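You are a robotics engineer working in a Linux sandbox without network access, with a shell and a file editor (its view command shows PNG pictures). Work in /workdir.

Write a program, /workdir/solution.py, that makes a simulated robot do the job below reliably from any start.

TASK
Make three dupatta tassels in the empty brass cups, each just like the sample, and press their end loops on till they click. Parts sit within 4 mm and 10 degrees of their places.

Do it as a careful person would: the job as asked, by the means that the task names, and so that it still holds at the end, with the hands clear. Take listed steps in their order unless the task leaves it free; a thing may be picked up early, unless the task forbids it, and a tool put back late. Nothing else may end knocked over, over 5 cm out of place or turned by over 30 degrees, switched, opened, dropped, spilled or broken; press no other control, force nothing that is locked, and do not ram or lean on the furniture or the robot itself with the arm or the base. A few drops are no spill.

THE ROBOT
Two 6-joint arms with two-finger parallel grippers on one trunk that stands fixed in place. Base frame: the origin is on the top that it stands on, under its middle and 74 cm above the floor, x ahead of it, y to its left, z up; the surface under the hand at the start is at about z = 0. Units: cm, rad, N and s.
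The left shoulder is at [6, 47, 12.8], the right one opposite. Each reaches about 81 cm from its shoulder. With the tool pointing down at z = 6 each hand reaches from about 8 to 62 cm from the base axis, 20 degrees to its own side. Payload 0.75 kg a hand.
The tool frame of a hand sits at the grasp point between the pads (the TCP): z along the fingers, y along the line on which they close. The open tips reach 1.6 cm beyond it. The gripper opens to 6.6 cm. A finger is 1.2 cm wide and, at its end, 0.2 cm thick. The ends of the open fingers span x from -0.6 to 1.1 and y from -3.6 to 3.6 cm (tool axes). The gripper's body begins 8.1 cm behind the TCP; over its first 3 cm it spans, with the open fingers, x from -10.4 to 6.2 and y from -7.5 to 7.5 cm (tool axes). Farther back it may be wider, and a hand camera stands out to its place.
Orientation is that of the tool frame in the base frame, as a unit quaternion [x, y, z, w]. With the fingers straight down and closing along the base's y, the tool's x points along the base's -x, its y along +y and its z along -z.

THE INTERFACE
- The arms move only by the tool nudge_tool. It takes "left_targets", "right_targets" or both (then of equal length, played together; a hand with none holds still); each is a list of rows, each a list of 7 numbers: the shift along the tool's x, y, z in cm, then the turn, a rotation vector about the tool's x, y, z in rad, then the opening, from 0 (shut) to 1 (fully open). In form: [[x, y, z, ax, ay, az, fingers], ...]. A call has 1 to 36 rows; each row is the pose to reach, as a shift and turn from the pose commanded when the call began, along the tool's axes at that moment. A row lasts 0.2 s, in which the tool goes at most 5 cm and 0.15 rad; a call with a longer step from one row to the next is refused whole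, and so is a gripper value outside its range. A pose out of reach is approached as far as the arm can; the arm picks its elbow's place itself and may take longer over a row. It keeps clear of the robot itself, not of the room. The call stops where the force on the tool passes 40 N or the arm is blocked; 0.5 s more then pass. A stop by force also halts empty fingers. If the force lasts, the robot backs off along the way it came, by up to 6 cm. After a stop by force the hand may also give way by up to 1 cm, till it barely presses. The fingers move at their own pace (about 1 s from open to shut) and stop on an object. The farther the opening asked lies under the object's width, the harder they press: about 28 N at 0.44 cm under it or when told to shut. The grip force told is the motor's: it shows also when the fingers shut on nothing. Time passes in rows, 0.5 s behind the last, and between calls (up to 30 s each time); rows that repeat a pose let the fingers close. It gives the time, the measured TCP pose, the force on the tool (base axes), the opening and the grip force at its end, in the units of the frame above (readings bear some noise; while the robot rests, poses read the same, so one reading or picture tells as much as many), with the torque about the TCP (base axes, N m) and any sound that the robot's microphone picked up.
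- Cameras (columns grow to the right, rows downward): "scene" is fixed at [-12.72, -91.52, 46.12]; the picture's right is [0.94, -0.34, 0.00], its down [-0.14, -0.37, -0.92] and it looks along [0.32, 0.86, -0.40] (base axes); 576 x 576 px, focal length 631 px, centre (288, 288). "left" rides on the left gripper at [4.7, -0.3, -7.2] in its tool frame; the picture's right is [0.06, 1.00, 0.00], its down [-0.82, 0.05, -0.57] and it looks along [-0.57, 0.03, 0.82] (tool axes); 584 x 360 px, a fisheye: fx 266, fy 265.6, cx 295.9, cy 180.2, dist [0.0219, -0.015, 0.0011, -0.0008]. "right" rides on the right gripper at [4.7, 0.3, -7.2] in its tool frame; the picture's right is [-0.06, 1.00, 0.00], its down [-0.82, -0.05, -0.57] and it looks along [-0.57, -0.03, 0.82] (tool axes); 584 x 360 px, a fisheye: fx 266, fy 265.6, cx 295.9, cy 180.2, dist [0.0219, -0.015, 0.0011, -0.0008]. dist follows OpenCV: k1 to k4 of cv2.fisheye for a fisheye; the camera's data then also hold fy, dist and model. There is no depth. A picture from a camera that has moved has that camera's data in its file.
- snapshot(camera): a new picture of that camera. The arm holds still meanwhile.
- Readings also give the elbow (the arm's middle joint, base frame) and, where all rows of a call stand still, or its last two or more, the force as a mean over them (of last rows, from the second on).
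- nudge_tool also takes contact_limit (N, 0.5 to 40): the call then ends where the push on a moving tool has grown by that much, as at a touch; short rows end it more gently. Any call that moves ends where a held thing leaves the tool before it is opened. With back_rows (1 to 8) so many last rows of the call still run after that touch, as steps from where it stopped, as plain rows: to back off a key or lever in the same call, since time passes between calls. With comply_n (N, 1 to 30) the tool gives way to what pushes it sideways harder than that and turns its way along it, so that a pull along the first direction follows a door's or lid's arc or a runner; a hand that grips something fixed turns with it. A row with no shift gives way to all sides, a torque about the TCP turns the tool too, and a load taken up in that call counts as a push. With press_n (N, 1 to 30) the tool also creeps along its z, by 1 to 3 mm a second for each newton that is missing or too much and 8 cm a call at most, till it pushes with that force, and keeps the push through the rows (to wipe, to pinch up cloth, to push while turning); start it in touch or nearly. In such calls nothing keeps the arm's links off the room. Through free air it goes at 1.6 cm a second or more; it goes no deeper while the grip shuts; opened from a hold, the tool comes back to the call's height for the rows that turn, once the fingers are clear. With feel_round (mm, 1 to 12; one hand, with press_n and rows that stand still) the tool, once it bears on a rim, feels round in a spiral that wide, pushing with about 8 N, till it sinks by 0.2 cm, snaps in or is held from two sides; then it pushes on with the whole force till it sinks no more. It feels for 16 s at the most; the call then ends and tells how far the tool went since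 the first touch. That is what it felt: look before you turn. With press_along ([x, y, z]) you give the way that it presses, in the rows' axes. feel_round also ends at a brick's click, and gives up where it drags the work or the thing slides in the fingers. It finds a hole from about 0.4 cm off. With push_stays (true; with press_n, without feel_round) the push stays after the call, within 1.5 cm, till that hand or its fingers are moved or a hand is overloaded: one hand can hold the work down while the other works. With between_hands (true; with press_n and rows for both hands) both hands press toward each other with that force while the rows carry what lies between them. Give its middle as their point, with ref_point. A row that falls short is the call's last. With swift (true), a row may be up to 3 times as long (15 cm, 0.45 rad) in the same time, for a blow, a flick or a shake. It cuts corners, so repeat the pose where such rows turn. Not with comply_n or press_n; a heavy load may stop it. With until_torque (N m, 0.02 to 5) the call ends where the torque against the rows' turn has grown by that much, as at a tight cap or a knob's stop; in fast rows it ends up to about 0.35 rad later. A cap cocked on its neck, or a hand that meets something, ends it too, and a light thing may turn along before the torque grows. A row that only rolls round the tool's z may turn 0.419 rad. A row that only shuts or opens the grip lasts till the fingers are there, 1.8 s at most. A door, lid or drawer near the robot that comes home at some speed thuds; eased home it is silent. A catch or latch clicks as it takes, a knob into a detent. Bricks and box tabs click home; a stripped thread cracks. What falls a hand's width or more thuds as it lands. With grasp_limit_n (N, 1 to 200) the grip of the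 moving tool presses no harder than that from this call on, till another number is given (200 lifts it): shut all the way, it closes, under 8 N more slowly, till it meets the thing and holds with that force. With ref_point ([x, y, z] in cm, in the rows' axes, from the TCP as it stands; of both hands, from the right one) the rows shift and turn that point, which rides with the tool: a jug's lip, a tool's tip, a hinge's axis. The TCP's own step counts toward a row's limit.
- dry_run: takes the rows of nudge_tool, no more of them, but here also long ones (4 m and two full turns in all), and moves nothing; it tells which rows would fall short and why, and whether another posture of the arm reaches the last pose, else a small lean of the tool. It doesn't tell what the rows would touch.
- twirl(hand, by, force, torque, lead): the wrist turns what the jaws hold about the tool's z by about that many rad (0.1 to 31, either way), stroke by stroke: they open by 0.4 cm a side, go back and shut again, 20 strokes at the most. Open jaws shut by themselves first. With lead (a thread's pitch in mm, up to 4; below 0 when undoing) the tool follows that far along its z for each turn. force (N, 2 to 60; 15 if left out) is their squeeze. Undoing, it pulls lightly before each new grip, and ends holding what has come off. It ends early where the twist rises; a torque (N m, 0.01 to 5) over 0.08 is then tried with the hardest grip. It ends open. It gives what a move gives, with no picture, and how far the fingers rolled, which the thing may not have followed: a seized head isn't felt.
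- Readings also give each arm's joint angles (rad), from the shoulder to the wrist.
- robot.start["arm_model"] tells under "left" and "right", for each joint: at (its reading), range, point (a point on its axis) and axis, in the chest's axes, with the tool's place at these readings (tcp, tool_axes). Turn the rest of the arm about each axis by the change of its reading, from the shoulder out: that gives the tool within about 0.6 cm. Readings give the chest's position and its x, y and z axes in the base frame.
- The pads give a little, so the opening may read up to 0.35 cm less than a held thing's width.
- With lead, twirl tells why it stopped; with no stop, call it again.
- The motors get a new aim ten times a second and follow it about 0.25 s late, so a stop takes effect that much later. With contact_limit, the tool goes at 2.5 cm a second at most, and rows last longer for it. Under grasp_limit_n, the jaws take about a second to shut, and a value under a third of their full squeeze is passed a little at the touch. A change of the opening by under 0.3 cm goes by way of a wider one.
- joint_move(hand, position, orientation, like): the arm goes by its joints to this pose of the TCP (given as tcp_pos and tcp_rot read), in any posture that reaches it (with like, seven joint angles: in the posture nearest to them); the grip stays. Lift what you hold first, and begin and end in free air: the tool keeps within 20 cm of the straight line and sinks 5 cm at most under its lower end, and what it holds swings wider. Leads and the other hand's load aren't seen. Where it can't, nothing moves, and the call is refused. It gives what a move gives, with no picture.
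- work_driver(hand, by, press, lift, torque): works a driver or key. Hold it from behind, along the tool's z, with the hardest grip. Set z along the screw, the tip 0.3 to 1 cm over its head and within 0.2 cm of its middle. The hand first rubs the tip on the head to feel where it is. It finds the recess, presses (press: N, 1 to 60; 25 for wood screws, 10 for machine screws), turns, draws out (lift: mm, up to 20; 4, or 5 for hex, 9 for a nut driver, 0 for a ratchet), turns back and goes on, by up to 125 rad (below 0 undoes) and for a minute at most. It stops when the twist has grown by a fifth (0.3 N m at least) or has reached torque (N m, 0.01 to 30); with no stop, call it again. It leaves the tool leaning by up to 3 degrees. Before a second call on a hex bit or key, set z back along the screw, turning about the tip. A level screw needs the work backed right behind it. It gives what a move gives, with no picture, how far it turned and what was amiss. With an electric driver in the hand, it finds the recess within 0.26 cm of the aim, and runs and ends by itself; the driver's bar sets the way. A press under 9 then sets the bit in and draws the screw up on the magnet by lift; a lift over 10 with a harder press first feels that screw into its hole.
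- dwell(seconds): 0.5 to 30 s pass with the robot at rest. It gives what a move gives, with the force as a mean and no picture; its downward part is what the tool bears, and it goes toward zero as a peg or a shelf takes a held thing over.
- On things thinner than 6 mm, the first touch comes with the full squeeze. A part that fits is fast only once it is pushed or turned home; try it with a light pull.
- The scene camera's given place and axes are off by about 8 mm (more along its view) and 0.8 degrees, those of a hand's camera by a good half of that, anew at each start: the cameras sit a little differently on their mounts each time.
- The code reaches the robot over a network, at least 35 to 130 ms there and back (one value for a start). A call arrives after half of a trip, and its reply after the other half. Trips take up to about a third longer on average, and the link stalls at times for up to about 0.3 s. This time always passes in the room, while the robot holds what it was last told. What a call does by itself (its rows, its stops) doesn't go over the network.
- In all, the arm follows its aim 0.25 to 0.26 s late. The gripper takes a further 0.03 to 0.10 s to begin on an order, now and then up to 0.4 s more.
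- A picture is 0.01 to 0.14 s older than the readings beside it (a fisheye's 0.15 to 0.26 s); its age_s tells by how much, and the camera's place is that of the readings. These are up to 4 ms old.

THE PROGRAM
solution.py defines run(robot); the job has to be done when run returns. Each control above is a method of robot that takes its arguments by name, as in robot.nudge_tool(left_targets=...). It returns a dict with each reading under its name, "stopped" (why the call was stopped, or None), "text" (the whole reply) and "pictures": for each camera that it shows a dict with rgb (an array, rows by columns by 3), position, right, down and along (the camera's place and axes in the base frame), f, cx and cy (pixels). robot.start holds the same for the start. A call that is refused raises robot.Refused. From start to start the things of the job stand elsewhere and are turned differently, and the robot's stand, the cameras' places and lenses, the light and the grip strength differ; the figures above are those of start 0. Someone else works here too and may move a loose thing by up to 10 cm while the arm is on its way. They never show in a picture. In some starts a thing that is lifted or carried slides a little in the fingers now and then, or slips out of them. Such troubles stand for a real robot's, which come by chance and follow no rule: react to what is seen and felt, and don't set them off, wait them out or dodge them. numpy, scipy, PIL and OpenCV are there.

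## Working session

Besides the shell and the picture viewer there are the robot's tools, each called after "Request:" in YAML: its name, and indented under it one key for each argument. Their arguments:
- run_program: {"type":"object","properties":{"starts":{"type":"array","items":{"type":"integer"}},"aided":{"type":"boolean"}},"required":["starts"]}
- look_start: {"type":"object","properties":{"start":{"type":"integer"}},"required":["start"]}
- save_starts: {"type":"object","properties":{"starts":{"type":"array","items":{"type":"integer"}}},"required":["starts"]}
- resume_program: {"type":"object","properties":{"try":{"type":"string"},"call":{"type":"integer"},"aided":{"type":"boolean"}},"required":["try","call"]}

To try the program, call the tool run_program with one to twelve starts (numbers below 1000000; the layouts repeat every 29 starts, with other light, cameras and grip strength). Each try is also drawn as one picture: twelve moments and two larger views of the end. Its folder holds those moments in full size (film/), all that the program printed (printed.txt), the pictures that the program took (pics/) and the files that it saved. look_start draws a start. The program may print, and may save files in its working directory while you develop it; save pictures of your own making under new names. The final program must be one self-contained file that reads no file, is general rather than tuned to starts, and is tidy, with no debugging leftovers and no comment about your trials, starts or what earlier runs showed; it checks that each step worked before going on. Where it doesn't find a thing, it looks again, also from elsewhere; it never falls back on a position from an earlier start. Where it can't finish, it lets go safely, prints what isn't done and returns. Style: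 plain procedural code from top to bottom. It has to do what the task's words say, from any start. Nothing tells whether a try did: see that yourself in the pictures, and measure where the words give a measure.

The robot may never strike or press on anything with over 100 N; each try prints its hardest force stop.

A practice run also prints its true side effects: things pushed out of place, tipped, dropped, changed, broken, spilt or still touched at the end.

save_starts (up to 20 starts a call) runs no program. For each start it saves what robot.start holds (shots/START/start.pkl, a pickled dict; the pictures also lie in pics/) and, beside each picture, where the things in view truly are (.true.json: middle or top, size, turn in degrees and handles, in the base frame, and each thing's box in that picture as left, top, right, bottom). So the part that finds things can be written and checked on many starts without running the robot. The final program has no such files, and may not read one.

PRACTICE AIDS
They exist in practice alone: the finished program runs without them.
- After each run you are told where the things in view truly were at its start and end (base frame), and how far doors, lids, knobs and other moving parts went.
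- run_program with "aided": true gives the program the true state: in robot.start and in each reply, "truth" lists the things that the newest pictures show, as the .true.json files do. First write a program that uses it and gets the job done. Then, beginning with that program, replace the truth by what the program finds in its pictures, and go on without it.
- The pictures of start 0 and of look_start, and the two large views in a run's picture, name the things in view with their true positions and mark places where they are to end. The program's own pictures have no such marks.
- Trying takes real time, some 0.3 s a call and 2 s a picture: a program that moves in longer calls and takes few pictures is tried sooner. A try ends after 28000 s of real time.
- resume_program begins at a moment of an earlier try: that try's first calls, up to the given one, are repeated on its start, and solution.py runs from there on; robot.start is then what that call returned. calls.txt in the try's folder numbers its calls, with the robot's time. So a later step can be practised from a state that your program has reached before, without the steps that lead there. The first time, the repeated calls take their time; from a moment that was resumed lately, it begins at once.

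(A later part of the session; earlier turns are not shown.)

```bash
cd /workdir && cat src/c_vision.py
```

```text
# ---------------------------------------------------------------- pictures

def bend(lens, angle):
    k = lens["dist"]
    square = angle * angle
    return 1 + square * (k[0] + square * (k[1] + square * (k[2] + square * k[3])))


def project(lens, points):
    """Pixels of points given in the camera's frame."""
    radius = np.hypot(points[..., 0], points[..., 1]) + 1e-9
    angle = np.arctan2(radius, points[..., 2])
    scale = angle * bend(lens, angle) / radius
    return np.stack([lens["cx"] + lens["f"] * scale * points[..., 0],
                     lens["cy"] + lens["fy"] * scale * points[..., 1]], -1)


def rays(lens, pixels):
    """Directions of pixels in the camera's frame."""
    x, y = (pixels[..., 0] - lens["cx"]) / lens["f"], (pixels[..., 1] - lens["cy"]) / lens["fy"]
    radius = angle = np.hypot(x, y) + 1e-9
    for _ in range(5):
        angle = radius / bend(lens, angle)
    return np.stack([np.sin(angle) * x / radius, np.sin(angle) * y / radius, np.cos(angle)], -1)


def sample(image, pixels):
    grid = pixels.reshape(-1, pixels.shape[-2], 2).astype(np.float32)
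    values = cv2.remap(image, grid, None, cv2.INTER_LINEAR, borderMode=cv2.BORDER_REPLICATE)
    return values.reshape(pixels.shape[:-1] + image.shape[2:])


def place_view(view):
    """Work out where the camera stood, by the calibration as it is now."""
    offset, mount = ARM[view["hand"]]["mount"]
    position, tool, view["joint axes"], view["joint points"] = chain(view["hand"], view["q"] + view["noise"])
    view["tcp"], view["tool"], view["eye"], view["axes"] = position, tool, position + tool @ offset, tool @ mount


def snap(hand):
    """Take a picture with a hand's camera."""
    arm = ARM[hand]
    picture = WORLD["robot"].snapshot(camera=hand)["pictures"][hand]
    view = {"hand": hand, "lens": arm["lens"], "rgb": np.asarray(picture["rgb"]), "q": arm["q"],
            "noise": np.zeros(6), "width": arm["width"], "sights": []}
    place_view(view)
    return view


def local(view, points):
    return (points - view["eye"]) @ view["axes"]


def pixels_of(view, points):
    return project(view["lens"], local(view, points))


def on_plane(view, pixels, height):
    """Where the rays of pixels meet a level plane."""
    direction = rays(view["lens"], pixels) @ view["axes"].T
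    reach = (height - view["eye"][2]) / np.minimum(direction[..., 2], -1e-3)
    return view["eye"] + direction * reach[..., None]


def table_colour(views):
    """The table's colour: the commonest bright, warm tint in the upper part of the pictures."""
    rgb = np.vstack([view["rgb"][4:120:3, 90:-90:3].reshape(-1, 3) for view in views]) + 1.0
    tint = np.log(rgb[:, [0, 2]] / rgb[:, [1]])
    keep = (rgb[:, 1] > 70) & (rgb.max(1) < 250) & (tint[:, 0] - tint[:, 1] > 0.1)
    middle = np.median(tint[keep], 0)
    for _ in range(3):
        middle = np.median(tint[keep & (length(tint - middle) < 0.07)], 0)
    return np.exp([middle[0], 0, middle[1]]).astype(np.float32)


def colours(view):
    """The picture with the table's colour as (1, 1, 1)."""
    if WORLD.get("shown") is not view:
        image = view["rgb"].astype(np.float32) / ARM[view["hand"]]["table colour"]
        coarse = image[::4, ::4].reshape(-1, 3) + 1
        table = coarse[(np.ptp(np.log(coarse), axis=1) < 0.07) & (coarse[:, 1] > 75), 1]
        WORLD["shown"], WORLD["colours"] = view, image / np.float32(np.median(table) if len(table) > 300 else 170)
    return WORLD["colours"]


def in_sight(view, pixels, margin=3):
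    height, width = view["rgb"].shape[:2]
    x, y = pixels[..., 0], pixels[..., 1]
    inside = (x > margin) & (x < width - 1 - margin) & (y > margin) & (y < height - 1 - margin)
    return inside & (np.hypot(x - view["lens"]["cx"], y - view["lens"]["cy"]) < 280)


def behind_fingers(view, pixels, grow=2):
    """Which pixels the hand's own fingers cover."""
    if WORLD.get("masked") is not view:
        offset, mount = ARM[view["hand"]]["mount"]
        mask = np.zeros(view["rgb"].shape[:2], np.uint8)
        for side in (-1, 1):
            corners = FINGERTIP + [0, view["width"] / 2, 0]
            corners[0] += 2.2 * (corners[0] - corners[1])
            corners[3] += 2.0 * (corners[3] - corners[2])
            edge = np.vstack([np.linspace(corners[k], corners[k + 1], 8) for k in range(3)]) * [1, side, 1]
            outline = project(view["lens"], (edge - offset) @ mount)
            far = 300 + 400 * side
            outline = np.vstack([[far, outline[0, 1]], outline, [outline[-1, 0], 500], [far, 500]])
            cv2.fillPoly(mask, [np.round(outline).astype(np.int32)], 1)
        WORLD["masked"], WORLD["finger gap"] = view, cv2.distanceTransform(1 - mask, cv2.DIST_L2, 3)
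    return sample(WORLD["finger gap"], pixels) <= grow


def steepness(image, pixels, normals, reach):
    """Offsets along each normal, and how steeply the image falls there; in colour, how fast it changes."""
    steps = np.arange(-reach - 2, reach + 2.01, 0.25)
    profiles = sample(image, pixels[:, None] + steps[:, None] * normals[:, None])
    fall = -4 * ndimage.gaussian_filter1d(profiles, 3.2, axis=1, order=1)
    return steps, length(fall) if fall.ndim == 3 else fall


def find_edges(image, pixels, normals, reach):
    """Along each normal, the offset of the steepest edge, and its fall a pixel."""
    steps, fall = steepness(image, pixels, normals, reach)
    best = fall[:, 8:-8].argmax(1) + 8
    a, b, c = (fall[np.arange(len(best)), best + k] for k in (-1, 0, 1))
    peak = (b >= a) & (b >= c)
    return steps[best] + 0.25 * np.clip(0.5 * (a - c) / np.minimum(a - 2 * b + c, -1e-9), -1, 1), b * peak


def best_shift(image, pixels, normals, reach):
    """The shift of a whole outline, in pixels, that lays it best onto edges."""
    steps, fall = steepness(image, pixels, normals, reach)
    fall = ndimage.maximum_filter1d(np.sqrt(np.maximum(fall, 0)), 5, axis=1)
    shifts = np.mgrid[-int(reach):int(reach) + 1, -int(reach):int(reach) + 1].reshape(2, -1).T
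    shifts = shifts[length(shifts) <= reach]
    columns = np.round(4 * (shifts @ normals.T - steps[0])).astype(int)
    return shifts[fall[np.arange(len(pixels)), columns].sum(1).argmax()]


def edge_step(rates, offsets, weights, scale, stiffness):
    """Robust least squares step that brings an outline onto its edges, and the misses left."""
    step = np.zeros(rates.shape[1])
    for spread in (3 * scale, 2 * scale, scale, scale):
        w = weights / (1 + ((offsets - rates @ step) / spread) ** 2) ** 2
        step = np.linalg.solve(rates.T @ (rates * w[:, None]) + stiffness, rates.T @ (w * offsets))
    return step, offsets - rates @ step


def pixel_rates(lens, points, normals):
    """How fast outline points move along their normals when they shift in the camera's frame."""
    moved = project(lens, points[:, None] + 1e-3 * np.eye(3)) - project(lens, points)[:, None]
    return np.einsum("nkj,nj->nk", moved, normals) * 1e3


def calibrate_mount(hand, views):
    """Find where the camera truly sits from the outline of the open fingertips."""
    arm = ARM[hand]
    lens, (offset, mount) = arm["lens"], arm["mount"]
    bright = -np.sort([view["rgb"][..., 0] for view in views], 0)[-3].astype(np.float32)
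    points, along = [], []
    for side in (-1, 1):
        corners = (FINGERTIP + [0, np.mean([view["width"] for view in views]) / 2, 0]) * [1, side, 1]
        for k, count in enumerate((10, 8, 12)):
            points.append(corners[k] + (corners[k + 1] - corners[k]) * np.linspace(0.15, 0.85, count)[:, None])
            along.append(np.tile((corners[k + 1] - corners[k]) * side, (count, 1)))
    points, along = (np.vstack(points) - offset) @ mount, np.vstack(along) @ mount
    tangent = unit(project(lens, points + 0.01 * along) - project(lens, points))
    normals = np.c_[-tangent[:, 1], tangent[:, 0]]
    shifts = np.mgrid[-1.2:1.21:0.08, -1.6:1.61:0.08, -2.1:2.11:0.3].reshape(3, -1).T
    pixels, smooth = project(lens, points + shifts[:, None]), cv2.GaussianBlur(bright, (0, 0), 1.5)
    shift = shifts[(sample(smooth, pixels - 3 * normals) - sample(smooth, pixels + 3 * normals)).sum(1).argmax()]
    roll, middle = 0.0, unit(points.mean(0))
    for reach in (4, 3, 2, 2):
        moved = points @ turn(middle * roll).T + shift
        offsets, falls = find_edges(bright, project(lens, moved), normals, reach)
        rates = pixel_rates(lens, moved, normals)
        rates = np.c_[rates, (rates * np.cross(middle, moved)).sum(1)]
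        step, misses = edge_step(rates, offsets, 1.0 * (falls > 6), 0.6, np.diag([1, 1, 1, 100]))
        shift, roll = shift + step[:3], roll + step[3]
    if np.mean((abs(misses) < 1) & (falls > 6)) < 0.7:
        raise Trouble(f"the {hand} camera does not show its fingertips")
    mount = mount @ turn(-middle * roll)
    arm["mount"] = (offset - mount @ shift, mount)


def silhouette(lens, profile, foot, axis, count=40):
    """Points on the outline of a round, convex thing, their pixels and outward normals."""
    across = unit(np.cross(axis, foot + 1e-3))
    angle = np.arange(48)[:, None] * np.pi / 24
    ring = 1.0012 * (np.cos(angle) * across + np.sin(angle) * np.cross(axis, across))
    points = (foot + profile[:, 1, None, None] * axis + profile[:, 0, None, None] * ring).reshape(-1, 3)
    hull = cv2.convexHull(project(lens, points).astype(np.float32), returnPoints=False).ravel()
    points = points[np.r_[hull, hull[0]]]
    along = np.r_[0, np.cumsum(length(np.diff(project(lens, points), axis=0)))]
    spots = (np.arange(count) + np.array([[0.5], [0.25], [0.75]])) * along[-1] / count
    points = np.stack([np.interp(spots, along, points[:, k]) for k in range(3)], -1)
    pixels, before, after = project(lens, points)
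    normals = unit((after - before)[:, ::-1] * [1, -1])
    return points[0], pixels, normals * np.sign((normals * (pixels - pixels.mean(0))).sum())


def tinted(view, kind):
    """The picture in the form that brings out a thing's outline. A pearl may be lighter or darker than the ground."""
    if kind == "pearl":
        return np.sqrt(colours(view) + 0.03) @ np.float32([[2.4, 0, 0], [-2.4, -2.1, 0.6], [0, 2.1, 0]])
    return colours(view) @ np.float32(TINT[kind])


def middle_of(kind):
    return SHAPE[kind][-1, 1] / 2


def resting(kind, axis):
    """How high a part's middle is above the ground when it rests with that axis."""
    radius, height = SHAPE[kind].T
    return (radius * length(axis[:2]) + (middle_of(kind) - height) * axis[2]).max()


def fit_outline(view, kind, foot, axis=UP, reach=4.0, hidden=-1.0, lean=1e-4):
    """Fit a thing's outline near where it is expected. Gives a sight: its middle in the camera's frame.

    The thing is covered up to the height `hidden`, and its axis may be off by about the angle `lean`."""
    lens, image, profile, lift = view["lens"], tinted(view, kind), SHAPE[kind], middle_of(kind)
    middle, axis = local(view, foot + lift * axis), axis @ view["axes"]
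    skipped = UNSEEN.get(kind, (99, 99))
    for span in (None, 3.5, 2.5, 2.0, 1.5):
        count = 80 if length(middle) < 13 else 40
        points, pixels, normals = silhouette(lens, profile, middle - lift * axis, axis, count)
        height = (points - middle) @ axis + lift
        shown = in_sight(view, pixels) & (height > hidden) & ((height < skipped[0]) | (height > skipped[1]))
        shown &= ~behind_fingers(view, pixels, 1)
        if shown.sum() < 12:
            return None
        if span is None:
            shift = best_shift(image, pixels[shown], normals[shown], reach)
            middle = rays(lens, project(lens, middle) + shift) * length(middle)
            continue
        offsets, falls = find_edges(image, pixels, normals, span)
        weights = shown * np.clip(falls / max(np.median(falls[shown]), 0.01), 0, 1) ** 2
        rates, ray = pixel_rates(lens, points, normals), unit(middle)
        size = profile[:, 0].max() * lens["f"] / length(middle)
        stiffness = np.diag([1e-2] * 3 + [lean ** -2] * 3)
        stiffness[:3, :3] += np.outer(ray, ray) * (40 / length(middle)) ** 2
        step, misses = edge_step(np.c_[rates, np.cross(points - middle, rates)], offsets, weights,
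                                 0.5 + 0.015 * size, stiffness)
        middle, axis = middle + step[:3], turn(step[3:]) @ axis
    good = shown & (abs(misses) < 0.7 + 0.6 * (kind == "pearl") + 0.02 * size) & (falls > 0.012)
    grasp = rates[good].T @ rates[good] * 2 / len(good) / (0.25 + 0.004 * size) ** 2
    spread = np.linalg.inv(grasp + 1e-3 * np.eye(3)) + np.outer(ray, ray) * (0.4 * length(middle) / size) ** 2
    inside = sample(colours(view), pixels[shown] - 0.3 * size * normals[shown])
    return {"kind": kind, "middle": middle, "lift": lift, "axis": axis, "size": size, "pixels": pixels,
            "normals": normals, "weight": np.linalg.cholesky(np.linalg.inv(spread)).T,
            "match": good.sum() / shown.sum(), "shown": shown.mean(), "tints": np.median(tints(inside), 1)}


def ground_at(view, sight, height):
    """Foot of a sighted thing, if it stands at that height."""
    return on_plane(view, project(view["lens"], sight["middle"]), height + sight["lift"]) - UP * sight["lift"]


def size_error(view, sight, height):
    """By how much a sighted thing looks too large to stand at that height, as a logarithm."""
    middle = ground_at(view, sight, height) + UP * sight["lift"]
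    return np.log(length(middle - view["eye"]) / length(sight["middle"]))


def tints(rgb):
    """Redness, blueness and brightness as logarithms; all are 0 on the table."""
    log = np.log(np.maximum(rgb, 0) + 0.03)
    return log[..., 0] - log[..., 1], log[..., 2] - log[..., 1], log[..., 1]


def grounds(rgb):
    """Which colours are the table's and which the tray's."""
    red, blue, bright = tints(rgb)
    return (abs(red) < 0.08) & (abs(blue) < 0.14), (red < -0.06) & (red > -0.35) & (blue > 0.14) & (bright < -0.15)


def blobs(view, mask, height):
    """Patches of a mask as (place on a level plane, width in cm)."""
    count, _, stats, centres = cv2.connectedComponentsWithStats(mask.astype(np.uint8))
    found = []
    for k in range(1, count):
        if stats[k, 4] >= 14 and in_sight(view, centres[k]):
            place = on_plane(view, centres[k], height)
            distance = length(place - view["eye"])
            if distance < 62 and view["eye"][2] - height > 0.3 * distance:
                found.append((place, 2 * np.sqrt(stats[k, 4] / np.pi) * distance / view["lens"]["f"]))
    return found


def spot_parts(view):
    """Sights of all small parts that stand on the table or the tray."""
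    image = colours(view)
    red, blue, bright = tints(cv2.GaussianBlur(image, (0, 0), 0.8))
    gold = (blue < -0.25) & (red < 0.3)
    masks = [(("bead",), (red < -0.42) & (blue < 0.4) & (bright > -1.4)), (("cap", "loop"), gold)]
    white = (blue > 0.06) & (abs(red + 0.06) < 0.13)
    masks += [(("pearl",), white & (bright + blue > least)) for least in (-0.05, 0.2)]
    sights = []
    for kinds, mask in masks:
        mask = cv2.morphologyEx(mask.astype(np.uint8), cv2.MORPH_CLOSE, np.ones((3, 3), np.uint8))
        for place, width in blobs(view, mask, 1.0):
            for kind in kinds:
                if 0.55 < width / (2 * SHAPE[kind][:, 0].max()) < (1.7 if kind == "loop" else 1.3):
                    foot = on_plane(view, pixels_of(view, place), 0.2 + middle_of(kind) + 0.25 * (kind == "loop"))
                    foot[2] = 0.2
                    reach = 2.5 + 60 / length(place - view["eye"])
                    sight = check_part(view, fit_outline(view, kind, foot, reach=reach))
                    if sight and all(length(unit(sight["middle"]) - unit(other["middle"])) * length(sight["middle"]) > 1
                                     for other in sights):
                        sights.append(sight)
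    return sights


def check_part(view, sight):
    """Keep a sight only if outline, size and surroundings are those of a part standing free."""
    if not sight or sight["shown"] < 0.6 or sight["match"] < 0.6:
        return None
    foot = ground_at(view, sight, 0.2)
    if abs(size_error(view, sight, 0.2)) > 0.1 + 1.0 / sight["size"]:
        return None
    image, pixels = colours(view), sight["pixels"]
    around = pixels + sight["normals"] * (3 + 0.25 * sight["size"])
    table, tray = grounds(sample(image, around)[in_sight(view, around, 0) & ~behind_fingers(view, around)])
    if len(table) < 12 or np.mean(table | tray) < 0.5:
        return None
    sight["floor"] = TRAY_FLOOR * (tray.sum() > table.sum())
    sight["bright"] = np.percentile(tints(sample(image, 0.6 * pixels + 0.4 * pixels.mean(0)))[2], 40)
    if sight["kind"] == "cap" and sight["bright"] > -0.2:
        spare = fit_outline(view, "spare", foot - UP * 0.3)
        if spare and spare["match"] >= sight["match"]:
            return {**sight, **spare}
    return sight


def fit_rim(view, foot):
    """Sight of an empty cup near a place, by its bright rim round the dark hollow; or None."""
    shifts = np.mgrid[-0.8:0.81:0.04, -0.8:0.81:0.04, :1].reshape(3, -1).T
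    ring = np.array([level(angle) for angle in np.arange(36) * np.pi / 18])
    top = np.r_[foot[:2], CUP_RIM - 0.05]
    rim = top + np.array([1.25, 1.55, 1.85])[:, None, None] * ring
    pixels = pixels_of(view, rim)
    covered = ndimage.maximum_filter1d(tints(sample(colours(view), pixels))[0].max(0), 3, mode="wrap") > 0.45
    shown = (in_sight(view, pixels, 6) & ~behind_fingers(view, pixels, 6)).all(0) & ~covered
    if shown.sum() < 12:
        return None
    gold = np.sqrt(np.clip(colours(view) @ np.float32([0, 1.5, -1]), 0, 1))
    inner, middle, outer = sample(gold, pixels_of(view, rim[:, None, shown] + shifts[:, None]))
    score = (middle - 0.6 * inner - 0.4 * outer).mean(1)
    if score.max() < 0.09:
        return None
    best = np.maximum(score - score.max() + 0.02, 0)
    middle = local(view, top + best @ shifts / best.sum())
    weight = (np.eye(3) - 0.99 * np.outer(unit(middle), unit(middle))) * view["lens"]["f"] / (0.6 * length(middle))
    return {"kind": "cup", "middle": middle, "lift": top[2] - CUP_FLOOR, "weight": weight, "match": score.max()}


def find_hole(view, sight, axes):
    """Of some axes, the one along which a bead's dark hole lies in its bright end, and how plainly.

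    Ground that shows through a large bead counts as dark."""
    middle, top = sight["middle"], sight["lift"]
    axes = axes[(unit(middle + top * axes) * axes).sum(1) < -0.3]
    if not len(axes):
        return sight["axis"], 0.0
    light = colours(view)[..., 1]
    if sight["kind"] == "bead":
        light = np.clip(3 * tinted(view, "bead"), 0, light)
    image = np.log(cv2.GaussianBlur(light, (0, 0), 0.6) + 0.05)
    across, angle = unit(np.cross(axes, middle + 1e-3)), np.arange(12)[:, None] * np.pi / 6
    ring = np.cos(angle) * across[:, None] + np.sin(angle) * np.cross(axes, across)[:, None]
    core, bore, end = (sample(image, project(view["lens"], middle + height * axes[:, None] + radius * ring))
                       for radius, height in ((0.06, top - 0.15), (0.15, top - 0.15), (0.45, top)))
    score = np.sort(end, 1)[:, :6].mean(1) - (core + bore).mean(1) / 2
    weights = np.maximum(score - score.max() + 0.15 * abs(score.max()) + 0.01, 0) * (axes @ axes[score.argmax()] > 0.97)
    return unit(weights @ axes), score.max()


def find_ring(view, sight):
    """The heading of the plane in which a loop's ring lies, and how plain the ring is."""
    middle, axis, scale = sight["middle"], sight["axis"], view["lens"]["f"] / length(sight["middle"])
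    gold = cv2.GaussianBlur(np.clip(-2.5 * tints(colours(view))[1], 0, 1), (0, 0), 0.06 * scale) - 0.5
    cv2.fillConvexPoly(gold, np.round(sight["pixels"]).astype(np.int32), 0)
    side, spin = unit(np.cross(axis, middle + 1e-3)), np.arange(45)[:, None] * np.pi / 45
    across, angle = np.cos(spin) * side + np.sin(spin) * np.cross(axis, side), np.arange(25)[:, None] * np.pi / 12
    ring = project(view["lens"], middle + (RING_HEIGHT - sight["lift"] + RING_RADIUS * np.cos(angle)) * axis
                   + RING_RADIUS * np.sin(angle) * across[:, None])
    score = (sample(gold, ring[:, 1:]) * (length(np.diff(ring, axis=1)) / scale + 0.05)).sum(1)
    x, y, _ = view["axes"] @ across[score.argmax()]
    return np.arctan2(y, x), score.max()


def fit_pose(view, kind, foot, axis):
    """Like fit_outline, for a held thing that may have turned about the line between the fingers.

    Far apart poses can have the same outline, so a turn counts against a pose. A long outline counts for more than
    a short one, since a tassel's head alone is like a tassel seen end on. A pearl's hole isn't dark if the ground
    shows through it."""
    lift, hold, pivot = middle_of(kind), HOLD[kind][0], view["tool"][:, 1]
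    if kind in ("tassel", "cap"):
        options = [(0, None)]
        for angle in (0, 0.3, -0.3, 0.6, -0.6, 0.9, -0.9):
            new = turn(pivot * angle) @ axis
            sight = fit_outline(view, kind, foot + hold * (axis - new), new, reach=14, lean=0.2)
            if sight and angle == 0 and sight["match"] > (0.62 if kind == "tassel" else 0.8):
                return sight
            if sight:
                extent = np.ptp(sight["pixels"], axis=0).max() if kind == "tassel" else 1
                turned = length(view["axes"] @ sight["axis"] - axis)
                options.append(((sight["match"] - 0.3 * turned) * np.sqrt(extent), sight))
        return max(options, key=lambda option: option[0])[1]
    sight = fit_outline(view, kind, foot, axis, reach=16)
    if sight and kind == "loop":
        middle = view["eye"] + view["axes"] @ sight["middle"]
        axes = [turn(pivot * angle) @ axis for angle in np.linspace(-0.7, 0.7, 21)]
        sights = [(fit_outline(view, kind, middle - lift * new, new), length(new - axis)) for new in axes]
        options = [(fit["match"] + find_ring(view, fit)[1] - 0.3 * turned, fit) for fit, turned in sights if fit]
        return max(options, key=lambda option: option[0], default=(0, None))[1]
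    seen_through = sight and kind == "pearl" and abs(unit(sight["middle"]) @ sight["axis"]) > 0.975
    for spread in (0.6, 0.15) if sight and not seen_through else ():
        new, score = find_hole(view, sight, directions(sight["axis"], spread, 0.03))
        foot = view["eye"] + view["axes"] @ (sight["middle"] - lift * new)
        turned = score > 0.15 and fit_outline(view, kind, foot, view["axes"] @ new)
        if turned and turned["match"] > sight["match"] - 0.15:
            sight = turned
    return sight


def likeness(view):
    """How golden and how red each pixel is, from 0 to 1. On the bluish tray less gold is enough."""
    red, blue, _ = tints(cv2.GaussianBlur(colours(view), (0, 0), 0.7))
    ground = cv2.medianBlur(np.uint8(1000 * np.clip(blue, 0, 0.2)), 51) / np.float32(1000)
    return np.clip((ground - blue - 0.1) / 0.25, 0, 1) * (red < 0.45), np.clip((red - 0.2) / 0.3, 0, 1)


def fit_colour(view, images, kind, middle, axis, reach):
    """How well a tassel or brass part in some pose covers its colour within `reach` cm, and at which pixel."""
    gold, body = images[0], images[kind == "tassel"]
    foot, scale = middle - middle_of(kind) * axis, view["lens"]["f"] / length(middle - view["eye"])
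    points, edge, normals = silhouette(view["lens"], SHAPE[kind], local(view, foot), axis @ view["axes"])
    height, skipped = (points - local(view, foot)) @ (axis @ view["axes"]), UNSEEN.get(kind, (99, 99))
    keep = (height < skipped[0] + 0.1) | (height > skipped[1])
    edge, margin = edge[keep], normals[keep] * (0.8 + 0.06 * scale)
    shifts = np.mgrid[-12:13, -12:13].reshape(2, -1).T[:, None] * scale * reach / 12
    score = (sample(body, edge - margin + shifts) - sample(body, edge + margin + shifts)).mean(1)
    if kind == "tassel":
        neck_and_pin = pixels_of(view, foot + np.r_[4.6, 4.9, 5.2, 7:12][:, None] * axis)
        score = 0.75 * score + 0.25 * sample(gold, neck_and_pin + shifts).mean(1)
    if kind == "loop":
        angle = np.linspace(-2, 2, 11)[:, None]
        rings = [foot + (RING_HEIGHT + RING_RADIUS * np.cos(angle)) * axis
                 + RING_RADIUS * np.sin(angle) * (swing(UP, axis) @ level(k * np.pi / 6)) for k in range(6)]
        covers = [sample(gold, pixels_of(view, ring) + shifts).mean(1) for ring in rings]
        score = 0.65 * score + 0.35 * np.max(covers, 0)
    return score.max(), pixels_of(view, middle) + shifts[score.argmax(), 0]


def fit_rest(views, kind, place, floor, reach):
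    """Of the ways a tassel or brass part can rest near a place, the one that suits the views: score, middle, axis."""
    images, options = [likeness(view) for view in views], []
    axes = [UP] + [turn(level(heading) * np.radians(lean)) @ UP for lean in RESTS[kind]
                   for heading in np.radians(np.arange(0, 360 if lean < 180 else 1, 7.5))]
    for axis in axes:
        middle = np.r_[place[:2], floor + resting(kind, axis)]
        fits = [fit_colour(view, image, kind, middle, axis, reach) for view, image in zip(views, images)]
        places = [on_plane(view, pixel, middle[2]) for view, (_, pixel) in zip(views, fits)]
        options.append((np.mean([score for score, _ in fits]), np.median(places, 0), axis))
    return max(options, key=lambda option: option[0])


def find_tip(view, guess, top):
    """Where a standing tassel's pin ends, near a guess; or None. The pin is bare from the height `top` up."""
    end_height = guess[2] + 0.1
    across = unit(np.cross(guess - view["eye"], UP))
    sides, heights = np.arange(-1.2, 1.21, 0.025), np.arange(max(top, guess[2] - 3), end_height + 1.2, 0.05)
    pixels = pixels_of(view, guess * [1, 1, 0] + sides[:, None] * across + heights[:, None, None] * UP)
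    strip = ndimage.uniform_filter1d(sample(tinted(view, "cap"), pixels), 7, axis=1)
    ridge = strip - np.maximum(np.roll(strip, 12, 1), np.roll(strip, -12, 1))
    ridge[~in_sight(view, pixels)] = 0
    rows, best = np.arange(len(heights)), (0, None)
    for lean in np.arange(-0.1, 0.101, 0.01):
        columns = np.arange(22, len(sides) - 22) + np.round(lean * (heights - end_height) / 0.025).astype(int)[:, None]
        scores = np.cumsum(np.clip(ridge[rows[:, None], columns], 0, 0.25) - 0.05, 0)
        end, k = np.unravel_index(scores.argmax(), scores.shape)
        if scores[end, k] > best[0]:
            best = (scores[end, k], end, columns[:, k])
    if best[0] < 0.5 or best[1] < 6:
        return None
    _, end, columns = best
    near = rows[max(end - 24, 0):end - 2]
    window = np.maximum(ridge[near[:, None], columns[near, None] + np.arange(-8, 9)], 0).sum(0) + 1e-6
    side = sides[columns[end]] + 0.025 * (window ** 2 @ np.arange(-8, 9)) / (window ** 2).sum()
    fall = -ndimage.gaussian_filter1d(strip[rows, columns], 2.0, order=1)
    end += fall[end - 6:end + 7].argmax() - 6
    tip = guess * [1, 1, 0] + side * across + heights[end] * UP
    return np.r_[on_plane(view, pixels_of(view, tip), end_height)[:2], guess[2]]
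```

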